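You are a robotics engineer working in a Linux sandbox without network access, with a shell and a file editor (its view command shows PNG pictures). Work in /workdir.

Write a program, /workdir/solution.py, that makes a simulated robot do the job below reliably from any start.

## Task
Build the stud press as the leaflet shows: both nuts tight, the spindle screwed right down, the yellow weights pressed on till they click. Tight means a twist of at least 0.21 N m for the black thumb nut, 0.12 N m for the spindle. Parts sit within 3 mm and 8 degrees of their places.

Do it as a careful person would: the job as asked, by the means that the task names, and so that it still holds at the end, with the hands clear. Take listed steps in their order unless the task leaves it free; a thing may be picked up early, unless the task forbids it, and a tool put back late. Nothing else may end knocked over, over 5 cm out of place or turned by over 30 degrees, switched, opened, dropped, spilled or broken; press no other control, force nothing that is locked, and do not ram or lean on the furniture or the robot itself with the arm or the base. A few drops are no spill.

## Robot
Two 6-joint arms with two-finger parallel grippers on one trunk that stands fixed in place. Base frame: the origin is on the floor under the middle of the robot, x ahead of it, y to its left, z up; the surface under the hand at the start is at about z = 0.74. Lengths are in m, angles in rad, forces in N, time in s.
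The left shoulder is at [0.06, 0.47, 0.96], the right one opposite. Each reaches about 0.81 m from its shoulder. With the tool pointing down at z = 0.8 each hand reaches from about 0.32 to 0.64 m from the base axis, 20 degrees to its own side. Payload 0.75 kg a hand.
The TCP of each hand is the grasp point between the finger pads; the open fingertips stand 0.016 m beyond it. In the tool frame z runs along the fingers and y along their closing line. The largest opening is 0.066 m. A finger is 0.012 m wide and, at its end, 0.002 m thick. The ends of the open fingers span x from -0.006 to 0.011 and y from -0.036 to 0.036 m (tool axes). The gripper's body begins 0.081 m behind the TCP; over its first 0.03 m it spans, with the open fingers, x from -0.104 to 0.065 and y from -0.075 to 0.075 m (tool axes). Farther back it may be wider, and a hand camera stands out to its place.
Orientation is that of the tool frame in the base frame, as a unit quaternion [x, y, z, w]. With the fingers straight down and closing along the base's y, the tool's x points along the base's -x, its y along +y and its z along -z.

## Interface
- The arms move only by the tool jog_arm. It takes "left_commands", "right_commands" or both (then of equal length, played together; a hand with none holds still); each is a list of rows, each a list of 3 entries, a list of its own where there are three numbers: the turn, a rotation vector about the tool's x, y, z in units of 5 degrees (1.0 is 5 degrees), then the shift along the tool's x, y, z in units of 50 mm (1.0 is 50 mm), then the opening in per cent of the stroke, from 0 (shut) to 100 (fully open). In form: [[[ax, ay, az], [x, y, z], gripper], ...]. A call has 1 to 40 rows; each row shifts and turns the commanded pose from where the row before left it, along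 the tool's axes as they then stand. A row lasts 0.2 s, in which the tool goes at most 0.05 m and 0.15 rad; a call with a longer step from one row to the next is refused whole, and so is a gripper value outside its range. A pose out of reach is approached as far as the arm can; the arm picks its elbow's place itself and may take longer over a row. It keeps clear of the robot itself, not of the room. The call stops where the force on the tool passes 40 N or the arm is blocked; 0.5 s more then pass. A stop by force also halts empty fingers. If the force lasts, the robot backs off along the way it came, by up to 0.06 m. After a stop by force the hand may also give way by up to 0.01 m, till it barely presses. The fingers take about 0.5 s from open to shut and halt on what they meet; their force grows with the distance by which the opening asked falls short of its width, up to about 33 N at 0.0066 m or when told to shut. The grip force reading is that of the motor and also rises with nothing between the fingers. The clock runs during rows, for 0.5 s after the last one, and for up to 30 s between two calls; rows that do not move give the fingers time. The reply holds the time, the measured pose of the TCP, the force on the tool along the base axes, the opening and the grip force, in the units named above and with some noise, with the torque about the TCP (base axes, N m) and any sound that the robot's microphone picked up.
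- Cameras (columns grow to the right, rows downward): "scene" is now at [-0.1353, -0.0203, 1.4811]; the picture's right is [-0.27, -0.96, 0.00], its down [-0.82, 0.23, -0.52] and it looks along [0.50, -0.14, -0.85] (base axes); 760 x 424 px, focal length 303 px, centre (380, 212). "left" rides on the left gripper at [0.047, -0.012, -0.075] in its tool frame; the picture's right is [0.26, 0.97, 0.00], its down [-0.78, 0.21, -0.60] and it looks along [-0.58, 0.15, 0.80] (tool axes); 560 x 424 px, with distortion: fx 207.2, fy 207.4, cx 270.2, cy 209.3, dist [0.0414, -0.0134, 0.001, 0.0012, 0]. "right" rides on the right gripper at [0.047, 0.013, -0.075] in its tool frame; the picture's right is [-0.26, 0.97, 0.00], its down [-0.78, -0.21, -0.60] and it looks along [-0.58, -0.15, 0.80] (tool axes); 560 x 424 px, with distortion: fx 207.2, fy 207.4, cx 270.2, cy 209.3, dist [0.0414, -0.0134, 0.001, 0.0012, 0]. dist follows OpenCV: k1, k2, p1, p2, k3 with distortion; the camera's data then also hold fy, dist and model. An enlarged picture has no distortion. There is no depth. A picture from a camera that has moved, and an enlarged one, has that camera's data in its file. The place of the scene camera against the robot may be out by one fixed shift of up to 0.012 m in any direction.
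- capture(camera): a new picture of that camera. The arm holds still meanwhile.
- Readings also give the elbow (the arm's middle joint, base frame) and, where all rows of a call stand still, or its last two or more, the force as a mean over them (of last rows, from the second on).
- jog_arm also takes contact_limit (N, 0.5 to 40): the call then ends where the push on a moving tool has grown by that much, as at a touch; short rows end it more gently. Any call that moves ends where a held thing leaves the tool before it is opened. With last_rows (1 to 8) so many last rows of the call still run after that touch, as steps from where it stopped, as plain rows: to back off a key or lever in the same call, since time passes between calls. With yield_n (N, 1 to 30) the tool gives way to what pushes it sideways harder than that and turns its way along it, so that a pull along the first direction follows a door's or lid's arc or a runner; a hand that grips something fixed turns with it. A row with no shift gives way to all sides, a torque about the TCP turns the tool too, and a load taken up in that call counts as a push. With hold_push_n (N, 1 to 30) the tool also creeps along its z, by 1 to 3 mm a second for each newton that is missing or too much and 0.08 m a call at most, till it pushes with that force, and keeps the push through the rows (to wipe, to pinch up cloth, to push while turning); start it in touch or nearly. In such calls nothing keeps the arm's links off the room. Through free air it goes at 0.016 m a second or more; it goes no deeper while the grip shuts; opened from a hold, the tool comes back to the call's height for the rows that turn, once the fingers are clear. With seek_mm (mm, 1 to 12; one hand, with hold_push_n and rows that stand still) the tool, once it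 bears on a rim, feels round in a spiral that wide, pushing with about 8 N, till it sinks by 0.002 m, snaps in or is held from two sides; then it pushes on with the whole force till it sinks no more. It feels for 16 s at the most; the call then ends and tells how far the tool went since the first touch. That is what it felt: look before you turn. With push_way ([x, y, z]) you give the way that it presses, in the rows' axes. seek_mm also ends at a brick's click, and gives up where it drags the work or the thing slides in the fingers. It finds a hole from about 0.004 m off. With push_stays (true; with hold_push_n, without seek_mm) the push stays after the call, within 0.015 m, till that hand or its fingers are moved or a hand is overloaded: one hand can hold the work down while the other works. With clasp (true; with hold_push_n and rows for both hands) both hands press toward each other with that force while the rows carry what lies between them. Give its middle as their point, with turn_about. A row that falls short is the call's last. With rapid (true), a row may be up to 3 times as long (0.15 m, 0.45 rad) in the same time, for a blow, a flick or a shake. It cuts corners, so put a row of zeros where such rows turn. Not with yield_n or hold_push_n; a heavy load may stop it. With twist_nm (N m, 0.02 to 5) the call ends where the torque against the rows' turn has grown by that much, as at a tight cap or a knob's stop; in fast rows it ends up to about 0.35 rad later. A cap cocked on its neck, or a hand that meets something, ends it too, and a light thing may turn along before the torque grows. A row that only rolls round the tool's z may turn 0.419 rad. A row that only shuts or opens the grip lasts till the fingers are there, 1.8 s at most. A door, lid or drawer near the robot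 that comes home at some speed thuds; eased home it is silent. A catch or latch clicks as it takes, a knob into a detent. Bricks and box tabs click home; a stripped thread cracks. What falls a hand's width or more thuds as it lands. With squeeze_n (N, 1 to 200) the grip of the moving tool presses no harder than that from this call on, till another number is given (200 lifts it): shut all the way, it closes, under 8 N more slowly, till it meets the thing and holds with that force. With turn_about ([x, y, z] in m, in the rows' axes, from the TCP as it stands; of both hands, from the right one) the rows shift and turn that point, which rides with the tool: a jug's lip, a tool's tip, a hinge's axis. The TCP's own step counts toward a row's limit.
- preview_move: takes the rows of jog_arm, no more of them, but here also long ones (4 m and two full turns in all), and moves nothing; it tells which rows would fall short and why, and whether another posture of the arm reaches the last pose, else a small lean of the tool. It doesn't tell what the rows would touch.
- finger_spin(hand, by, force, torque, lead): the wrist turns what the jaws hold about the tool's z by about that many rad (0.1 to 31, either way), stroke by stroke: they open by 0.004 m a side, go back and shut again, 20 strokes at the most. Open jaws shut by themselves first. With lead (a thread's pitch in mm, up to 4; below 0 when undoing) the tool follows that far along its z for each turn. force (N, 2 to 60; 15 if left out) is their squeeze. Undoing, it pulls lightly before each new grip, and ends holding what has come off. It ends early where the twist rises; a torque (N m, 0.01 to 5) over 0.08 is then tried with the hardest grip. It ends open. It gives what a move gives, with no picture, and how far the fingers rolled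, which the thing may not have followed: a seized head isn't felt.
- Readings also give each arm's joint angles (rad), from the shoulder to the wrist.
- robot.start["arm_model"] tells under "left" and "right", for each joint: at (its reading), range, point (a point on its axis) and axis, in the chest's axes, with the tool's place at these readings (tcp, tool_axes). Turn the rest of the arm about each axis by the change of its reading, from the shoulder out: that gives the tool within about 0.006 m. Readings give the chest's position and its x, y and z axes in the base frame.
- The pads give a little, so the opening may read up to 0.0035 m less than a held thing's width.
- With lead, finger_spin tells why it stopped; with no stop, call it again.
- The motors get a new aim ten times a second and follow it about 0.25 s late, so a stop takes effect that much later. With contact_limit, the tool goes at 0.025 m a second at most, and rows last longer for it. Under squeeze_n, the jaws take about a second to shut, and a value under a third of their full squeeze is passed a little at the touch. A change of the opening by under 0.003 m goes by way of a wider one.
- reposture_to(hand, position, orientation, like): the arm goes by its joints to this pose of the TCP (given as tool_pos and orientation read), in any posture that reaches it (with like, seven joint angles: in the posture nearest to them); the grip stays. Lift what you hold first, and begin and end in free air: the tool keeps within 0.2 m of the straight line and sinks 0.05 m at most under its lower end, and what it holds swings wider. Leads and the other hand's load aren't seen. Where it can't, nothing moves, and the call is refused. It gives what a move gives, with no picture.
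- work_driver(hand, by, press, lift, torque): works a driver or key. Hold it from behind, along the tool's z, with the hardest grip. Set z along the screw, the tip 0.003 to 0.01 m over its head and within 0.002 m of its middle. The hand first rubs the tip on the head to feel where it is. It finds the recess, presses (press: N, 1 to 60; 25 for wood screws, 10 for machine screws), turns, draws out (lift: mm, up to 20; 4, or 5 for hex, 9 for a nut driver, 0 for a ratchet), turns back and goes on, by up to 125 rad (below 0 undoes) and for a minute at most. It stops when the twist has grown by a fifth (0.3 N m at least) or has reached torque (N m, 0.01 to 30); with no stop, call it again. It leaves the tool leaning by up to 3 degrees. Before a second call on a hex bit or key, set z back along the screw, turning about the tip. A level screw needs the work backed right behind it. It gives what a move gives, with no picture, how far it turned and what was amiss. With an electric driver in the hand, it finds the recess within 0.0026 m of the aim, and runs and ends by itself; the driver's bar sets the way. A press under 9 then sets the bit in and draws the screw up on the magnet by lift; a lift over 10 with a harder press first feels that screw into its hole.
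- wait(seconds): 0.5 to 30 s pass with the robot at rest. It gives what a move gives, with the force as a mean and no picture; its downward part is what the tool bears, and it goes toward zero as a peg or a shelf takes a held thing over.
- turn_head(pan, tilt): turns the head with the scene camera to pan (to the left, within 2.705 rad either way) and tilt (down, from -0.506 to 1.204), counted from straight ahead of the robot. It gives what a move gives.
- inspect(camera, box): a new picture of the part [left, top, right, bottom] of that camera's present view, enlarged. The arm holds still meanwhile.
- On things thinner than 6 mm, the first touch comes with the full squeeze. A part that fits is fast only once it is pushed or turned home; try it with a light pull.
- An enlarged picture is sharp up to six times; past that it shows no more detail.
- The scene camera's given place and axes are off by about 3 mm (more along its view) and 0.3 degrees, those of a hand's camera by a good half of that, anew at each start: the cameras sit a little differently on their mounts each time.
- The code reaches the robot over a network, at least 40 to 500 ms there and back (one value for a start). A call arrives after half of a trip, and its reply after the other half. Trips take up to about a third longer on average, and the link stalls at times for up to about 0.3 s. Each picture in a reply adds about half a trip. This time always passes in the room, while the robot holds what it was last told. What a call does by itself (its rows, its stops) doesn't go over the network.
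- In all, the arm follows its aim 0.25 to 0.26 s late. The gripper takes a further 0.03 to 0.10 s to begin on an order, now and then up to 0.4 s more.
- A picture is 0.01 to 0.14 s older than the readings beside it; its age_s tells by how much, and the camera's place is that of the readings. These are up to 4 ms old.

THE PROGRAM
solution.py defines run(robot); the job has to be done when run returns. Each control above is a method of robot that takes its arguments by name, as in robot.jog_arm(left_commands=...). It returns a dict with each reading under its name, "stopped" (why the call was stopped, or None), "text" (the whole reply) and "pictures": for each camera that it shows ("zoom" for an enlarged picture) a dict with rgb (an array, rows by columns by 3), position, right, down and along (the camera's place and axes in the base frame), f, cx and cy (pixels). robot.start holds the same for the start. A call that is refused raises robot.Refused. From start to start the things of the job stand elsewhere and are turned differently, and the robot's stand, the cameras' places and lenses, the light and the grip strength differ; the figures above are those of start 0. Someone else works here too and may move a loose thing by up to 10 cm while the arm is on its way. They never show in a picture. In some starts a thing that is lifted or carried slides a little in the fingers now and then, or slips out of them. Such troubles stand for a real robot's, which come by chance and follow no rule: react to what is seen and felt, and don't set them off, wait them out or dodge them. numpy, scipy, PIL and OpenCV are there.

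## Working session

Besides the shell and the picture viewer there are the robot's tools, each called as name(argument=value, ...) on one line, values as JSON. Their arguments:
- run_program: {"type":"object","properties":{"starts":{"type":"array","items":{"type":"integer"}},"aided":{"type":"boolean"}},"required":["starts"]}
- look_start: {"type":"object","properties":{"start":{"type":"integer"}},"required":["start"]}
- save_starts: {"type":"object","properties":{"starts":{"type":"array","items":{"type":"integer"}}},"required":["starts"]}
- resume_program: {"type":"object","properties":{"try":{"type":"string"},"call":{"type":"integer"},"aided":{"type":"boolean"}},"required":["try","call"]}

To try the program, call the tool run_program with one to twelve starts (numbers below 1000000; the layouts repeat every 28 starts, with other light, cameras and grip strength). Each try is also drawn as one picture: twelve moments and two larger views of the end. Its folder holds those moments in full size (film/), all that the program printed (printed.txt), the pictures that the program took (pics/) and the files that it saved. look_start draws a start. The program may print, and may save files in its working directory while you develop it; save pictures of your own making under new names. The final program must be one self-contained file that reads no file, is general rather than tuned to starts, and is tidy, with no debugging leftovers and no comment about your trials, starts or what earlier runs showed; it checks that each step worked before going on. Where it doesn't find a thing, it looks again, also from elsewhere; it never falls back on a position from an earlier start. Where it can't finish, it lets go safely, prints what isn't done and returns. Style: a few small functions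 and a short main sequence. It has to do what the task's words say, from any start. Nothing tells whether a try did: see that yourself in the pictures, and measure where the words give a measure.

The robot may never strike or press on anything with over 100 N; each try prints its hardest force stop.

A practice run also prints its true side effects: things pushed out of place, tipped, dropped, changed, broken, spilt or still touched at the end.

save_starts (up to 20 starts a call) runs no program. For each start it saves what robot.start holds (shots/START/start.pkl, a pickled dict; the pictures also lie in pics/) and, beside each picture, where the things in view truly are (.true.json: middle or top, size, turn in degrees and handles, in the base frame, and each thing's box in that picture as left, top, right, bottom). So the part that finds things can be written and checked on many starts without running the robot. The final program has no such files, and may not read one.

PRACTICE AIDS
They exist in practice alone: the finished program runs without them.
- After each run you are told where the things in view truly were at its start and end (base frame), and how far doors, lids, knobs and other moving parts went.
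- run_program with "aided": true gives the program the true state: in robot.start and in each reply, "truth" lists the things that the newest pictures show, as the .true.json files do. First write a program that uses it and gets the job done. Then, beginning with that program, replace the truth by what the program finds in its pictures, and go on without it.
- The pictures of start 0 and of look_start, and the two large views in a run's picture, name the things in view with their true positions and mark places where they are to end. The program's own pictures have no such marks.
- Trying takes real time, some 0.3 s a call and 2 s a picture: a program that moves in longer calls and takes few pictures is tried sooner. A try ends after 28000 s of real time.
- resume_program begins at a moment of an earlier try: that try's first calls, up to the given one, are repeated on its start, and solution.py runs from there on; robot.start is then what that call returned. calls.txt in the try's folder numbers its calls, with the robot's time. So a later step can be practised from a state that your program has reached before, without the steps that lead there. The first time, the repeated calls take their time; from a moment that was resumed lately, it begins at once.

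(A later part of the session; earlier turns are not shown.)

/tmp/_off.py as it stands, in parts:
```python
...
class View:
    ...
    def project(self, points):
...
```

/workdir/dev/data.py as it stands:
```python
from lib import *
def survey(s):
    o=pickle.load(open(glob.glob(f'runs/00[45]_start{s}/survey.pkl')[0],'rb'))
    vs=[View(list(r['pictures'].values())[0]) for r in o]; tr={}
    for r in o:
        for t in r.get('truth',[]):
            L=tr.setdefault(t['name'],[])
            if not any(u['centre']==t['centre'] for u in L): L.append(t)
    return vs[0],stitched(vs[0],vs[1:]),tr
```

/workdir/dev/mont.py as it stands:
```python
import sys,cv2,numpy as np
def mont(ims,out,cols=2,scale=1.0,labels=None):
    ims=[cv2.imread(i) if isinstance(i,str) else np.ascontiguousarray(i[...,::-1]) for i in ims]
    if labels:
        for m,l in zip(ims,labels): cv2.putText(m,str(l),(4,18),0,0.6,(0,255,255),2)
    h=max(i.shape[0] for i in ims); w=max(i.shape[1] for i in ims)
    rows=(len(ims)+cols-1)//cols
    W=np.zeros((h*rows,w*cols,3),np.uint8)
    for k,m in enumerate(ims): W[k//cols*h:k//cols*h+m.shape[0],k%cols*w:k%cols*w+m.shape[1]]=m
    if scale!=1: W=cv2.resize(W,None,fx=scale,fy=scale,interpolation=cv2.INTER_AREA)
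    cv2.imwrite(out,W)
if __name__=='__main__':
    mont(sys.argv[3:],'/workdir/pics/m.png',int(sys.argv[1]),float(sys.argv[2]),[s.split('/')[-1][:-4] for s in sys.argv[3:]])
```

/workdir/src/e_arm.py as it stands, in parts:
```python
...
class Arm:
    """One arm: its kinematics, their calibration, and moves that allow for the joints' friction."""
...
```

```bash
cd /workdir; awk -F']' '{n=substr($1,2,4)+0; if(n>=168) print}' runs/028_start13/log.txt | grep -v "'press bed'\|yellow fly\|0.323, -0.12\|joints allow a turn about the tool's z of: \[[-0-9., ]*\]$\|0.487, 0.333" | sed -e "s/right joints allow a turn about the tool's z of: \[[-0-9., ]*\]//; s/left joints allow a turn about the tool's z of: \[[-0-9., ]*\]//; s/'name': //; s/'centre': //; s/'foot_top_z'://" | cut -c1-260 | head -120
```

```text
[ 169  254.0] measure nut [ 436.7  -132.32  740.1 ] lean 0.0 d [-0.16 -0.63  0.1 ] [0.02 0.   0.  ] q 0.63 c 0.88/0.95
[ 174  266.6] load nut [367.75 -17.33 902.53] lean 0.9 d [ 0.05  0.04 -0.39] [ 0.1  -0.41 -0.02] q 0.62 
[ 175  266.6] base bed [310.72  -4.18 740.  ] lean 0.0 d [-0.87 -0.29  0.  ] [ 0.    0.   -0.13] q 0.55 c 0.00/0.00
[ 181  274.1]   over 15.0 True [-0.59  0.05 17.91] [0.   0.25 0.01] F [-2.1 -3.3 -2.3] T [ 30.  30. -20.] gap 26.5 
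[ 182  275.2]   down [ 1.09  0.93 17.65] [ 0.25 -0.15  0.01] F [-0.5 -0.1  0.3] T [50. 10. 20.] gap 26.5 
[ 183  276.2]   down [-0.02 -0.71 12.88] [-0.34  0.53 -0.11] F [-2.3 -4.4 -0.8] T [-10. -40. -10.] gap 26.5 
[ 184  277.2]   down [ 0.53 -0.13  9.88] [-0.25  0.68  0.06] F [-1.6 -4.1 -0.5] T [-80. -20. -20.] gap 26.5 
[ 185  277.2]    truth {'black thumb nut', [0.374, -0.016, 0.896], 'yaw': -92.0, 'tilt': 1,  [0.889, 0.903]}
[ 186  279.6]   fwd [-0.39 -0.23  8.18] [ -0.57   1.37 -79.39] F [-1.7 -2.9 10.7] T [-140.  -30.   50.] gap 26.5 
[ 187  281.6]   fwd [-0.66  0.77  7.89] [  -0.85    1.72 -159.38] F [-1.7 -4.2  6.7] T [-110.  -60.   30.] gap 26.5 
[ 188  283.6]   fwd [0.78 1.32 7.5 ] [  0.47  -0.79 120.37] F [-1.2 -1.9 11. ] T [-170.  140.   30.] gap 26.5 
[ 189  285.6]   fwd [1.2  0.2  6.98] [-0.01  0.29 40.1 ] F [-3.  -4.4  9.5] T [-130.  -80.   80.] gap 26.5 
[ 190  285.6]    truth {'black thumb nut', [0.374, -0.016, 0.893], 'yaw': -52.0, 'tilt': 0,  [0.886, 0.9]}
[ 191  287.0]   pull [1.13 0.27 7.08] [ 0.05  0.26 39.49] F [-0.1 -0.3  4.4] T [-190.   40.   30.] gap 26.5 
[ 197  291.3] measure nut [367.87 -18.06 886.5 ] lean 0.3 d [-0.42 -0.27  0.58] [-0.35  0.14  0.  ] q 0.63 c 0.51/0.54
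[ 197  291.3] height 7.4963384574643355
[ 198  291.3]    truth {'black thumb nut', [0.374, -0.016, 0.893], 'yaw': -53.0, 'tilt': 0,  [0.886, 0.9]}
[ 202  305.5] measure nut [367.47 -18.22 886.51] lean 0.8 d [-0.4  -0.16  0.01] [0.34 0.49 0.  ] q 0.59 c 0.59/0.59
[ 202  305.5] height 7.510736049511357 -100.15768075316825
[ 209  317.7] turned right [366.74 -18.36 905.39] F [ 1.4  2.3 -1.1] T [20. 40. 60.] gap 27.0 None
[ 209  317.7]  2.887265660676855 22.2
[ 212  319.1] measure nut [367.81 -17.97 885.29] lean 0.4 d [ 0.5  -0.21 -0.42] [ 0.42 -0.6   0.  ] q 0.64 c 0.49/0.49
[ 212  319.1] height 6.293930348542864 -61.94526754610223
[ 217  332.2] turned right [367.19 -17.73 905.83] F [-0.3  0.9  3. ] T [-50. 240.  40.] gap 27.3 None
[ 217  332.2]  2.8897013462001007 22.2
[ 220  333.4] measure nut [367.86 -17.93 884.39] lean 0.2 d [ 0.09 -0.43 -0.22] [ 0.09 -0.53 -0.  ] q 0.62 c 0.46/0.51
[ 220  333.4] height 5.387356221486672 -32.0676117726199
[ 224  346.6] turned right [367.44 -16.81 903.65] F [-0.8 -0.9  0.3] T [140.  70.  80.] gap 26.7 None
[ 224  346.6]  2.8819951854608212 22.2
[ 227  348.0] measure nut [367.87 -17.96 883.13] lean 0.2 d [ 0.06 -0.29 -0.37] [ 0.22 -0.13 -0.  ] q 0.63 c 0.46/0.51
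[ 227  348.0] height 4.130246514041702 -1.4057506570586678
[ 231  362.3] turned right [367.19 -16.92 902.73] F [-1.8 -2.5  0.3] T [140.  60.  60.] gap 26.4 None
[ 231  362.3]  2.8926255506739076 22.0
[ 234  363.4] measure nut [367.97 -17.88 882.17] lean 0.4 d [ 0.01 -0.65 -0.24] [ 0.56 -0.32 -0.  ] q 0.60 c 0.49/0.51
[ 234  363.4] height 3.1729135415365928 28.05624889958843
[ 238  375.3] turned right [367.12 -17.9  901.03] F [ 0.6 -1.8  0.7] T [ 40. 160.  60.] gap 26.3 None
[ 238  375.3]  2.8854212123790486 21.7
[ 241  376.3] measure nut [367.89 -17.84 881.06] lean 0.2 d [ 0.37 -0.19 -0.64] [ 0.21 -0.78 -0.  ] q 0.60 c 0.44/0.46
[ 241  376.3] height 2.060105583575722 58.03765759053944
[ 246  388.6] turned right [366.73 -17.79 900.87] F [1.8 1.7 2.1] T [-130.  -60. -210.] gap 26.5 stopped in row 16 (right hand): the torque grew by the amount asked; the commanded pose is now the measured one
[ 246  388.6]  | stopped in row 16 (right hand): the torque grew by the amount asked; the commanded pose is now the measured one 1.220194505616663 21.9
[ 248  389.8]    truth {'black thumb nut', [0.374, -0.016, 0.887], 'yaw': -117.0, 'tilt': 0,  [0.88, 0.894]}
[ 253  397.0] twist 0.15 right [367.62 -17.73 900.54] F [1.9 1.9 1.2] T [-170.  -20. -180.] gap 26.3 stopped in row 6 (right hand): the torque grew by the amount asked; the commanded pose is now the measured one
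[ 253  397.0]  | stopped in row 6 (right hand): the torque grew by the amount asked; the commanded pose is now the measured one rolled 0.208 22.1
[ 254  397.0]    truth {'black thumb nut', [0.374, -0.016, 0.887], 'yaw': -117.0, 'tilt': 0,  [0.88, 0.894]}
[ 256  398.6]    truth {'black thumb nut', [0.374, -0.016, 0.887], 'yaw': -117.0, 'tilt': 0,  [0.88, 0.894]}
[ 260  405.8] twist 0.2 right [366.58 -18.44 900.4 ] F [0.3 1.9 3.1] T [ -90.   50. -150.] gap 26.3 stopped in row 7 (right hand): the torque grew by the amount asked; the commanded pose is now the measured one
[ 260  405.8]  | stopped in row 7 (right hand): the torque grew by the amount asked; the commanded pose is now the measured one rolled 0.262 22.1
[ 261  405.8]    truth {'black thumb nut', [0.374, -0.016, 0.887], 'yaw': -119.0, 'tilt': 0,  [0.88, 0.894]}
[ 263  407.7]    truth {'black thumb nut', [0.374, -0.016, 0.887], 'yaw': -119.0, 'tilt': 0,  [0.88, 0.894]}
[ 268  415.7] twist 0.23 right [367.23 -17.84 899.49] F [1.3 2.1 2. ] T [-110.  -20. -130.] gap 26.5 stopped in row 6 (right hand): the torque grew by the amount asked; the commanded pose is now the measured one
[ 268  415.7]  | stopped in row 6 (right hand): the torque grew by the amount asked; the commanded pose is now the measured one rolled 0.23 22.1
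[ 269  415.7]    truth {'black thumb nut', [0.374, -0.016, 0.887], 'yaw': -121.0, 'tilt': 0,  [0.88, 0.894]}
[ 271  417.3]    truth {'black thumb nut', [0.374, -0.016, 0.887], 'yaw': -121.0, 'tilt': 0,  [0.88, 0.894]}
[ 275  425.9] twist 0.26 right [364.35 -20.07 899.08] F [-1.6 -3.5  4.2] T [-60. 100. 100.] gap 26.6 None
[ 275  425.9]  rolled 0.546 22.1
[ 276  425.9]    truth {'black thumb nut', [0.374, -0.016, 0.887], 'yaw': -128.0, 'tilt': 0,  [0.88, 0.894]}
[ 278  427.5]    truth {'black thumb nut', [0.374, -0.016, 0.887], 'yaw': -128.0, 'tilt': 0,  [0.88, 0.894]}
[ 285  437.2] twist 0.3 right [367.23 -17.71 898.16] F [0.8 1.8 2.1] T [  10.   90. -110.] gap 26.4 stopped in row 7 (right hand): the torque grew by the amount asked; the commanded pose is now the measured one
[ 285  437.2]  | stopped in row 7 (right hand): the torque grew by the amount asked; the commanded pose is now the measured one rolled 0.25 21.8
[ 286  437.2]    truth {'black thumb nut', [0.374, -0.016, 0.887], 'yaw': -128.0, 'tilt': 0,  [0.88, 0.894]}
[ 288  438.8]    truth {'black thumb nut', [0.374, -0.016, 0.887], 'yaw': -128.0, 'tilt': 0,  [0.88, 0.894]}
[ 295  449.3] twist 0.35 right [369.76 -16.15 898.87] F [ 1.1 -0.7  0.2] T [-10. -50. 330.] gap 26.7 None
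[ 295  449.3]  rolled 0.53 22.3
[ 296  449.3]    truth {'black thumb nut', [0.374, -0.016, 0.887], 'yaw': -128.0, 'tilt': 0,  [0.88, 0.894]}
[ 299  465.4] spin fingers rolled: 0.401 | strokes: 2 | stopped: the twist at the wrist rose to the torque asked for
[ 300  465.4]    truth {'black thumb nut', [0.374, -0.016, 0.887], 'yaw': -128.0, 'tilt': 0,  [0.88, 0.894]}
[ 301  479.4] spin fingers rolled: 0.209 | strokes: 2 | stopped: the twist at the wrist rose to the torque asked for
[ 302  479.4]    truth {'black thumb nut', [0.374, -0.017, 0.887], 'yaw': -129.0, 'tilt': 0,  [0.88, 0.894]}
[ 306  482.2] measure nut [367.68 -17.86 878.73] lean 1.3 d [-1.9  -1.73  5.87] [ 0.14 -0.52  0.  ] q 0.53 c 0.37/0.37
[ 306  482.2] final height -0.2718146298925639 -141.69105870114512
[ 306  482.2] saved s11
[ 306  482.2] STEP spindle left 0.0
[ 310  493.6] measure spindle [481.34 331.4  746.3 ] lean 0.9 d [ 0.32 -1.06  1.44] [-0.67 -0.6  -0.68] q 0.44 c 0.72/0.72
[ 313  496.1] measure spindle [481.13 331.38 746.31] lean 0.9 d [-0.21 -0.02  0.  ] [-0.06 -0.11  0.09] q 0.48 c 0.62/0.64
[ 319  501.5] measure spindle [481.75 331.27 746.43] lean 1.2 d [ 0.61 -0.11  0.13] [0.42 0.19 0.07] q 0.44 c 0.63/0.63
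[ 323  511.3] load spindle [307.36  -3.18 886.45] lean 1.2 d [-0.41 -0.24  0.07] [ 0.19 -0.43  0.24] q 0.46 
[ 324  511.3] base cross bar [310.13  -4.17 860.3 ] lean 0.9 d [ 0.16  0.15 -0.6 ] [-0.09  0.1   0.54] q 0.49 c 0.00/0.00
[ 328  516.8]   over 34.0 True [-0.75 -0.05 35.74] [-0.06  0.47 -0.1 ] F [ 0.   0.5 -2.5] T [  0. -50.  60.] gap 21.6 
[ 329  517.8]   down [-0.33 -0.45 33.24] [ 0.02  0.46 -0.1 ] F [ 0.2  1.2 -0.6] T [ 20.   0. -20.] gap 21.6 
[ 330  518.8]   down [-0.47  0.34 31.17] [ 0.33  0.63 -0.08] F [-4.1  6.1  0.5] T [  60. -210.  -10.] gap 21.6 
[ 331  518.8]    truth {'black thumb nut', [0.374, -0.017, 0.887], 'yaw': -129.0, 'tilt': 0,  [0.88, 0.894]}
[ 331  518.8]    truth {'spindle', [0.317, -0.003, 0.914], 'yaw': 107.0, 'tilt': 0,  [0.873, 0.956]}
[ 332  521.2]   fwd [-1.28  0.28 29.68] [ -1.21   1.43 -79.52] F [-0.8 -0.4  9.9] T [120.  60.  80.] gap 21.7 
[ 333  523.2]   fwd [-1.27  1.48 28.04] [  -3.06    2.16 -159.78] F [ 0.  0. 10.] T [220.  40.  90.] gap 21.6 
[ 334  525.2]   fwd [-0.08  1.49 26.17] [  2.33  -1.22 119.77] F [-0.7 -0.5  8.3] T [120. -10.  70.] gap 21.7 
[ 335  527.2]   fwd [-0.01  0.99 24.55] [ 1.45 -0.23 39.7 ] F [-1.3  1.5  4.2] T [  90. -100.   60.] gap 21.6 
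[ 336  527.2]    truth {'black thumb nut', [0.374, -0.017, 0.887], 'yaw': -129.0, 'tilt': 0,  [0.88, 0.894]}
[ 336  527.2]    truth {'spindle', [0.317, -0.003, 0.908], 'yaw': 146.0, 'tilt': 0,  [0.867, 0.95]}
[ 337  528.6]   pull [-0.12  1.07 24.56] [ 1.46 -0.2  39.01] F [ 0.3 -1.9 -0.4] T [  90. -130.   40.] gap 21.6 
[ 343  532.9] measure spindle [309.39  -3.82 866.39] lean 0.8 d [-0.35 -0.68 -0.49] [-0.48 -0.54 -0.64] q 0.43 c 0.96/0.96
[ 343  532.9] height 24.087300536968502
[ 344  532.9]    truth {'spindle', [0.317, -0.003, 0.908], 'yaw': 145.0, 'tilt': 0,  [0.867, 0.95]}
[ 347  541.8] measure spindle [309.88  -3.4  866.51] lean 1.0 d [0.49 0.42 0.12] [ 0.38 -0.07  0.83] q 0.50 c 0.92/0.95
[ 347  541.8] height 24.208363695908062 145.00773041948443
[ 353  553.4] turned left [312.49  -3.77 939.15] F [ 4.6 -7.6 -4.5] T [100. -60. 110.] gap 21.2 None
[ 353  553.4]  2.723696129093321 22.0
[ 357  556.0] measure spindle [312.02  -4.51 862.98] lean 1.5 d [-1.28 -1.08 -0.3 ] [ 1.1  -0.43 -0.29] q 0.43 c 0.93/0.95
[ 357  556.0] height 20.67572832243947 -34.212120265630716
[ 363  567.0] turned left [309.96  -4.08 934.83] F [-2.   0.5 -0.2] T [180. -80.  40.] gap 21.4 None
[ 363  567.0]  2.7261417342750045 21.9
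[ 367  569.6] measure spindle [307.36  -5.75 859.52] lean 2.7 d [-1.17 -1.63 -0.07] [-1.53  0.36 -0.75] q 0.42 c 0.94/0.94
[ 367  569.6] height 17.215769700274606 145.10354992887687
[ 374  581.5] turned left [312.23  -5.1  932.55] F [ 1.3 -2.3 -5. ] T [-60. -80.  90.] gap 20.9 None
[ 374  581.5]  2.733419553851128 21.5
[ 378  584.1] measure spindle [312.24  -3.92 855.99] lean 1.5 d [-0.98 -1.32 -0.29] [-0.72  0.45  0.32] q 0.42 c 0.92/0.93
[ 378  584.1] height 13.691017206012956 -33.76175757136789
[ 388  599.2] turned left [309.02  -2.99 931.77] F [-3.   5.5  1.4] T [-190.   80.   50.] gap 21.2 None
[ 388  599.2]  2.7192283231501273 22.2
[ 392  601.8] measure spindle [309.02  -4.72 852.56] lean 1.0 d [-0.7  -0.95 -0.02] [-0.05 -0.33 -0.6 ] q 0.44 c 0.89/0.89
[ 392  601.8] height 10.263432590339905 145.9572894220367
[ 399  615.7] turned left [310.44  -4.41 925.92] F [ 1.5 -1.1 -7.9] T [-120.   20.   90.] gap 21.3 None
[ 399  615.7]  2.713645972557965 22.1
[ 403  618.3] measure spindle [311.72  -3.99 849.01] lean 1.1 d [-0.21 -0.06 -0.49] [0.03 0.3  0.24] q 0.44 c 0.87/0.88
[ 403  618.3] height 6.713774929829608 -33.10536469342297
[ 409  630.1] turned left [309.81  -3.58 921.77] F [-2.   1.4  1.6] T [  10. -120.  100.] gap 21.3 None
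[ 409  630.1]  2.701984598774349 21.6
[ 413  632.7] measure spindle [309.81  -3.94 845.72] lean 0.5 d [0.17 0.31 0.1 ] [ 0.36 -1.05 -0.02] q 0.43 c 0.85/0.86
[ 413  632.7] height 3.424092402068646 147.65870083226235
[ 419  642.2] turned left [310.03  -3.08 920.16] F [-0.9  2.4 -0.1] T [ -70.  -30. -200.] gap 21.1 stopped in row 3 (left hand): the torque grew by the amount asked; the commanded pose is now the measured one
```

```bash
cd /workdir; awk -F']' '{n=substr($1,2,4)+0; if(n>=419) print}' runs/028_start13/log.txt | grep -v "'press bed'\|0.323, -0.12\|joints allow a turn about the tool's z of: \[[-0-9., ]*\]$\|0.487, 0.333" | sed -e "s/right joints allow a turn about the tool's z of: \[[-0-9., ]*\]//; s/left joints allow a turn about the tool's z of: \[[-0-9., ]*\]//; s/'name': //; s/'centre': //; s/'foot_top_z'://; s/the commanded pose is now the measured one//" | cut -c1-220 | head -60; ls runs/028_start13/v04[3-9]*.jpg runs/028_start13/v05*.jpg 2>/dev/null
```

```text
[ 419  642.2] turned left [310.03  -3.08 920.16] F [-0.9  2.4 -0.1] T [ -70.  -30. -200.] gap 21.1 stopped in row 3 (left hand): the torque grew by the amount asked; 
[ 419  642.2]  | stopped in row 3 (left hand): the torque grew by the amount asked;  0.09642892638491503 21.7
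[ 420  643.6] twist 0.13 left [310.19  -3.11 920.16] F [0.3 1.3 0.4] T [ -30. -140. -210.] gap 21.1 stopped in row 3 (left hand): the torque grew by the amount asked; 
[ 420  643.6]  | stopped in row 3 (left hand): the torque grew by the amount asked;  rolled 0.064 22.5
[ 421  643.6]    truth {'spindle', [0.317, -0.003, 0.887], 'yaw': 119.0, 'tilt': 0,  [0.845, 0.928]}
[ 422  646.0] twist 0.16 left [310.27  -2.73 920.07] F [-0.5  1.3  0. ] T [ -10.  -80. -240.] gap 21.1 stopped in row 4 (left hand): the torque grew by the amount asked; 
[ 422  646.0]  | stopped in row 4 (left hand): the torque grew by the amount asked;  rolled 0.143 22.5
[ 423  646.0]    truth {'spindle', [0.317, -0.003, 0.887], 'yaw': 116.0, 'tilt': 0,  [0.845, 0.928]}
[ 424  649.5] twist 0.2 left [310.46  -2.25 919.99] F [-0.5  0.5  0.7] T [ -30.  -80. -210.] gap 21.1 stopped in row 8 (left hand): the torque grew by the amount asked; 
[ 424  649.5]  | stopped in row 8 (left hand): the torque grew by the amount asked;  rolled 0.244 21.9
[ 425  649.5]    truth {'spindle', [0.317, -0.003, 0.886], 'yaw': 107.0, 'tilt': 0,  [0.845, 0.928]}
[ 429  652.5] measure spindle [309.79  -2.64 844.75] lean 1.2 d [-0.23 -0.84 -0.09] [ 0.37  0.08 15.58] q 0.45 c 0.86/0.86
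[ 429  652.5] final height 2.452366244334425 106.57225132432141
[ 429  652.5] saved s13
[ 429  652.5] STEP weight right 0.0
[ 433  664.5] measure weight [ 455.84 -319.28  740.  ] lean 0.0 d [0.28 0.53 0.  ] [0. 0. 0.] q 0.65 c 1.00/1.00
[ 436  667.1] measure weight [ 455.68 -319.09  740.  ] lean 0.0 d [-0.16  0.19  0.  ] [0. 0. 0.] q 0.73 c 0.94/1.00
[ 443  673.7] measure weight [ 456.2  -318.75  740.08] lean 0.1 d [0.52 0.34 0.08] [-0.07  0.1   0.  ] q 0.75 c 0.89/0.97
[ 447  680.5] load weight [321.28 -51.85 936.18] lean 1.2 d [-0.15 -0.    0.31] [0.   0.03 0.  ] q 0.62 
[ 448  680.5] base spindle [309.61  -3.05 844.72] lean 1.3 d [-0.18 -0.41 -0.03] [0.03 0.18 0.04] q 0.50 c 0.00/0.00
[ 453  687.1]   over 11.5 True [-0.1   0.25 12.6 ] [0.36 0.27 0.06] F [-0.1  0.1 -1.5] T [-30.  40.  50.] gap 29.4 
[ 454  688.1]   down [ 0.39  0.74 11.2 ] [0.38 0.25 0.05] F [-0.6 -0.4 -0.3] T [-30. -30. -50.] gap 29.4 
[ 455  689.1]   down [0.2  1.29 7.95] [0.26 0.41 0.06] F [-1.7 -1.  -1. ] T [-30.  30. -20.] gap 29.4 
[ 456  691.9]   push 3 [0.46 1.7  1.94] [0.25 0.45 0.03] F [-2.2 -1.8  5.1] T [-160.  100.  -10.] gap 29.4 
[ 457  694.7]   push 6 [0.04 1.54 0.78] [0.19 0.49 0.13] F [-3.1 -2.2  7. ] T [-90. -10.  30.] gap 29.4 
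[ 457  694.7]  | heard: snap
[ 457  694.7]   seat [0.04 1.54 0.78] [0.19 0.49 0.13] F [-3.1 -2.2  7. ] T [-90. -10.  30.] gap 29.4 
[ 457  694.7]  | heard: snap
[ 462  698.0] measure weight [324.14 -49.1  915.44] lean 1.9 d [-0.05 -0.15  0.05] [ 0.11 -0.04 -0.  ] q 0.64 c 0.37/0.97
[ 462  698.0] height 0.8353738965610757
[ 469  707.6] pressed 6 right [329.05 -46.87 958.79] F [1.7 2.  6.1] T [-100.  130.   50.] gap 0.1 None
[ 469  707.6]  [0.91 2.79 0.97]
[ 470  710.4] pressed 12 right [330.   -45.19 958.4 ] F [-0.6  0.9 10.9] T [-110.   90.   50.] gap 0.1 None
[ 470  710.4]  [1.86 4.47 0.57]
[ 471  713.2] pressed 18 right [330.39 -43.71 957.55] F [-0.5 -1.4 19.3] T [-160.  190.   50.] gap 0.1 None
[ 471  713.2]  [ 2.25  5.95 -0.27]
[ 472  716.0] pressed 25 right [326.86 -29.79 936.11] F [ 0.5  6.8 19.6] T [-210.   40.   50.] gap 0.1 None
[ 472  716.0]  [ -1.28  19.87 -21.72]
[ 476  718.8] measure weight [324.6  -51.27 918.  ] lean 1.9 d [ 0.46 -2.17  2.57] [0. 0. 0.] q 0.21 c 0.00/0.34
[ 476  718.8] final height 0.8353738965610757
[ 477  718.8]    truth {'spindle', [0.313, -0.018, 0.892], 'yaw': 107.0, 'tilt': 6,  [0.844, 0.939]}
[ 477  718.8]    truth {'yellow fly weight', [0.326, -0.069, 0.93], 'yaw': -58.0, 'tilt': 8,  [0.914, 0.946]}
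[ 477  718.8] saved s14
[ 477  718.8] STEP weight right -7.499999999999999
[ 480  725.7] measure weight [ 541.49 -164.22  740.  ] lean 0.0 d [0.3  0.52 0.  ] [0. 0. 0.] q 0.58 c 0.46/0.51
[ 483  728.3] measure weight [ 541.5  -163.98  740.  ] lean 0.0 d [0.01 0.23 0.  ] [0. 0. 0.] q 0.65 c 0.69/1.00
[ 489  733.6] measure weight [ 541.71 -164.39  739.91] lean 0.1 d [ 0.21 -0.4  -0.09] [0.08 0.04 0.  ] q 0.58 c 0.54/0.97
[ 493  740.6] load weight [294.3   41.59 940.19] lean 1.8 d [ 0.   -0.02 -0.06] [-0.01 -0.02  0.  ] q 0.61 
[ 494  740.6] base spindle [308.73  -3.14 845.7 ] lean 1.7 d [-0.88 -0.09  0.98] [-0.02  0.52  0.5 ] q 0.55 c 0.00/0.00
[ 497  745.5]   over 11.5 True [-0.55  0.21 12.37] [0.18 0.71 0.09] F [ 0.9  2.4 -2.3] T [-10. -30.  30.] gap 29.1 
[ 498  746.5]   down [-0.79 -0.26 10.22] [-0.08  0.84 -0.02] F [-2.  -5.3 -1.2] T [ 50. -20. -20.] gap 29.1 
[ 499  747.5]   down [ 0.04  0.98 10.18] [ 0.27  0.73 -0.09] F [0.1 1.1 0.3] T [-20.  60.  40.] gap 29.1 
[ 500  748.5]   down [-0.1   0.23  8.43] [-0.09  0.8  -0.04] F [-1.7 -1.7 -0.4] T [-20.  60. -30.] gap 29.1 
[ 501  751.2]   push 3 [ 0.07  1.36 -2.27] [-0.09  0.74 -0.  ] F [-2.2 -1.4  1.1] T [150. -60. -50.] gap 29.1 
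[ 501  751.2]  | heard: snap
[ 502  754.0]   push 6 [ 0.17  1.49 -2.41] [ 0.11  0.65 -0.01] F [-1.8 -2.1  4. ] T [ 70.  10. -40.] gap 29.1 
[ 502  754.0]   seat [ 0.17  1.49 -2.41] [ 0.11  0.65 -0.01] F [-1.8 -2.1  4. ] T [ 70.  10. -40.] gap 29.1 
[ 507  757.6] measure weight [296.67  42.65 915.38] lean 2.6 d [ 0.39 -0.14 -0.1 ] [ 0.12  0.32 -0.  ] q 0.61 c 0.49/0.94
[ 507  757.6] height -2.5062248835964196
runs/028_start13/v0433_measure_weight.jpg
runs/028_start13/v0436_measure_weight.jpg
runs/028_start13/v0443_measure_weight.jpg
runs/028_start13/v0447_load_weight.jpg
runs/028_start13/v0448_base_spindle.jpg
runs/028_start13/v0462_measure_weight.jpg
runs/028_start13/v0476_measure_weight.jpg
runs/028_start13/v0480_measure_weight.jpg
runs/028_start13/v0483_measure_weight.jpg
runs/028_start13/v0489_measure_weight.jpg
runs/028_start13/v0493_load_weight.jpg
runs/028_start13/v0494_base_spindle.jpg
runs/028_start13/v0507_measure_weight.jpg
```

```bash
cd /workdir
ls shots; ls shots/3/pics; ./py -c "
import json,glob
for s in range(14):
    T=[]
    for f in sorted(glob.glob(f'shots/{s}/pics/*.true.json')):
        d=json.load(open(f)); d=d if isinstance(d,list) else d.get('things',d)
        for t in d:
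            if not any(t['name']==u['name'] and t['centre']==u['centre'] for u in T): T.append(t)
    keys=('press bed','anvil','fence','ram plate','punch','cross bar','spring','bush','thick washer','thumb nut','spindle','fly weight','block','washer rest')
    out=[]
    for t in T:
        if any(k in t['name'] for k in keys):
            n=t['name']
            if t['tilt']>3 or t['foot_top_z'][0]>0.742 and 'washer' not in n or any(k in n for k in('spindle','punch','press bed','block')): out.append(f\"{n.split()[-2 if 'die' in n else -1]} {t['centre'][:2]} y{t['yaw']:.0f} t{t['tilt']} z{t['foot_top_z'][0]}\")
    print(s,'; '.join(out))
"; ls dev; cat dev/t_find.py | head -60
```

```text
0
1
10
11
12
13
2
3
4
5
6
7
8
9
000_left.json
000_left.png
000_left.true.json
000_right.json
000_right.png
000_right.true.json
000_scene.json
000_scene.png
000_scene.true.json
0 bed [0.5, -0.135] y-175 t0 z0.74; anvil [0.564, 0.163] y-85 t0 z0.771; punch [0.499, 0.249] y-85 t90 z0.738; spindle [0.505, 0.35] y-57 t90 z0.74
1 bed [0.468, 0.15] y-88 t0 z0.74; anvil [0.463, 0.297] y-101 t0 z0.771; punch [0.332, 0.162] y101 t0 z0.74; spindle [0.526, 0.487] y-94 t90 z0.736
2 bed [0.462, -0.124] y-79 t0 z0.74; anvil [0.529, 0.1] y-89 t0 z0.771; punch [0.455, 0.051] y58 t0 z0.74; spindle [0.476, 0.314] y27 t90 z0.736
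3 bed [0.462, 0.0] y-84 t0 z0.74; anvil [0.504, 0.168] y-91 t0 z0.771; punch [0.265, 0.133] y74 t0 z0.752; spindle [0.424, 0.35] y-175 t90 z0.74
4 bed [0.522, 0.143] y-82 t0 z0.74; anvil [0.533, 0.295] y-83 t0 z0.771; punch [0.626, 0.028] y142 t0 z0.74; spindle [0.557, 0.54] y-41 t90 z0.736
5 bed [0.338, -0.121] y-106 t0 z0.74; anvil [0.424, 0.052] y-107 t0 z0.771; punch [0.475, 0.016] y-123 t90 z0.738; spindle [0.443, 0.244] y-86 t0 z0.74
6 bed [0.462, 0.045] y-81 t0 z0.74; anvil [0.517, 0.207] y-87 t0 z0.771; punch [0.325, 0.26] y-10 t0 z0.74; spindle [0.444, 0.24] y-51 t67 z0.712
7 bed [0.436, -0.108] y-109 t0 z0.74; anvil [0.51, 0.08] y-90 t0 z0.771; punch [0.446, 0.092] y14 t0 z0.74; spindle [0.521, 0.301] y-3 t90 z0.736
8 bed [0.422, -0.034] y-71 t0 z0.74; anvil [0.578, 0.053] y-89 t0 z0.771; punch [0.445, 0.314] y166 t0 z0.74; spindle [0.57, 0.291] y-68 t90 z0.736
9 bed [0.5, 0.026] y85 t0 z0.74; anvil [0.543, 0.206] y-91 t0 z0.771; punch [0.457, 0.271] y107 t0 z0.74; spindle [0.466, 0.4] y-106 t90 z0.74
10 bed [0.511, -0.008] y-76 t0 z0.74; anvil [0.56, 0.13] y-90 t0 z0.771; punch [0.32, 0.192] y75 t0 z0.74; spindle [0.596, 0.342] y-138 t90 z0.736
11 bed [0.568, -0.11] y174 t0 z0.74; anvil [0.535, 0.121] y-96 t0 z0.771; punch [0.319, 0.255] y168 t0 z0.74; spindle [0.565, 0.344] y91 t90 z0.74
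12 bed [0.422, -0.037] y70 t0 z0.74; anvil [0.486, 0.149] y-86 t0 z0.771; punch [0.411, 0.182] y89 t0 z0.74; spindle [0.49, 0.385] y-20 t90 z0.736
13 bed [0.397, 0.015] y113 t0 z0.74; anvil [0.487, 0.193] y-90 t0 z0.771; punch [0.43, 0.234] y-88 t90 z0.736; spindle [0.487, 0.333] y0 t0 z0.746
__pycache__
base.py
data.py
dims.py
harness.py
kin.py
lib.py
mont.py
off.py
plot.py
rec.py
see.py
sysid.py
t_all.sh
t_find.py
tex.py
tex2.py
x1.py
x10.py
x11.py
x12.py
x2.py
x3.py
x4.py
x5.py
x6.py
x7.py
x8.py
x9.py
from data import *
NAMES={'bed':'press bed','anvil':'black anvil die','fence':'white fence bar','ram plate':'ram plate','punch':'steel punch die','cross bar':'blue cross bar','spring':'red rubber spring','bush':'brass guide bush','washer':'thick washer','nut':'black thumb nut','spindle':'spindle','weight':'yellow fly weight','rest':'washer rest'}
for s in map(int,sys.argv[1:]):
    w,v,tr=survey(s); t0=time.time(); off=None
    table=find_table(w); things=[]; line=f'start {s}'
    for kind in ['bed','block',70,'cross bar','ram plate','rest','spring','weight','fence',36,'anvil','nut','bush','washer','spindle','punch',14]:
        if kind not in SHAPES:
            c=find_clutter(v,things,table,kind*MM); things+=c; line+=f' [{len(c)}]'; continue
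        line+=f' |{kind[:3]}'
        for n in range(1+(kind in TWICE)):
            q,T=find(kind,[v],things,table)
            if T is None: line+=' none'; continue
            m=carry(T,SHAPES[kind].middle)
            if off is None: off=np.array(tr['press bed'][0]['centre'])-m
            d=min([norm((np.array(t['centre'])-m-off)[:2]) for t in tr.get(NAMES.get(kind),[])],default=0)/MM
            if q>0.25: things.append(Thing(kind,T))
            line+=f" {q*100:.0f}"+(f"!{d:.0f}" if d>4 and kind!='weight' else '')
    print(line,f'{time.time()-t0:.0f}s')
    cv2.imwrite(f'pics/f{s}.png',draw(v,[(t.shape,t.T) for t in things],zoom=1)[:,100:,::-1])
```

```bash
cd /workdir; cat dev/data.py; cat dev/t_all.sh; cat > /tmp/a.py <<'E'
from data import *
from mont import mont
ims=[]
for s in (0,1,3,4,5,6,7,10,11):
    w,v,tr=survey(s); c=np.array(tr['spindle'][0]['centre']) if s!=3 else np.array(tr['steel punch die'][0]['centre']); u=v.project(c).astype(int)
    im=cv2.copyMakeBorder(v.rgb,200,200,200,200,0)[u[1]+200-130:u[1]+200+130,u[0]+200-190:u[0]+200+190].copy()
    cv2.putText(im,str(s),(5,20),0,0.7,(255,255,0),2); ims.append(im)
mont(ims,'pics/m.png',3)
E
./py /tmp/a.py 2>&1 | tail
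```

```text
from lib import *
def survey(s):
    o=pickle.load(open(glob.glob(f'runs/00[45]_start{s}/survey.pkl')[0],'rb'))
    vs=[View(list(r['pictures'].values())[0]) for r in o]; tr={}
    for r in o:
        for t in r.get('truth',[]):
            L=tr.setdefault(t['name'],[])
            if not any(u['centre']==t['centre'] for u in L): L.append(t)
    return vs[0],stitched(vs[0],vs[1:]),tr
./py dev/t_find.py 0 1 2 3 4 5 6 > /tmp/o1 2>&1 & ./py dev/t_find.py 7 8 9 10 11 12 13 >/tmp/o2 2>&1; wait; tail -qn 12 /tmp/o1 /tmp/o2
```

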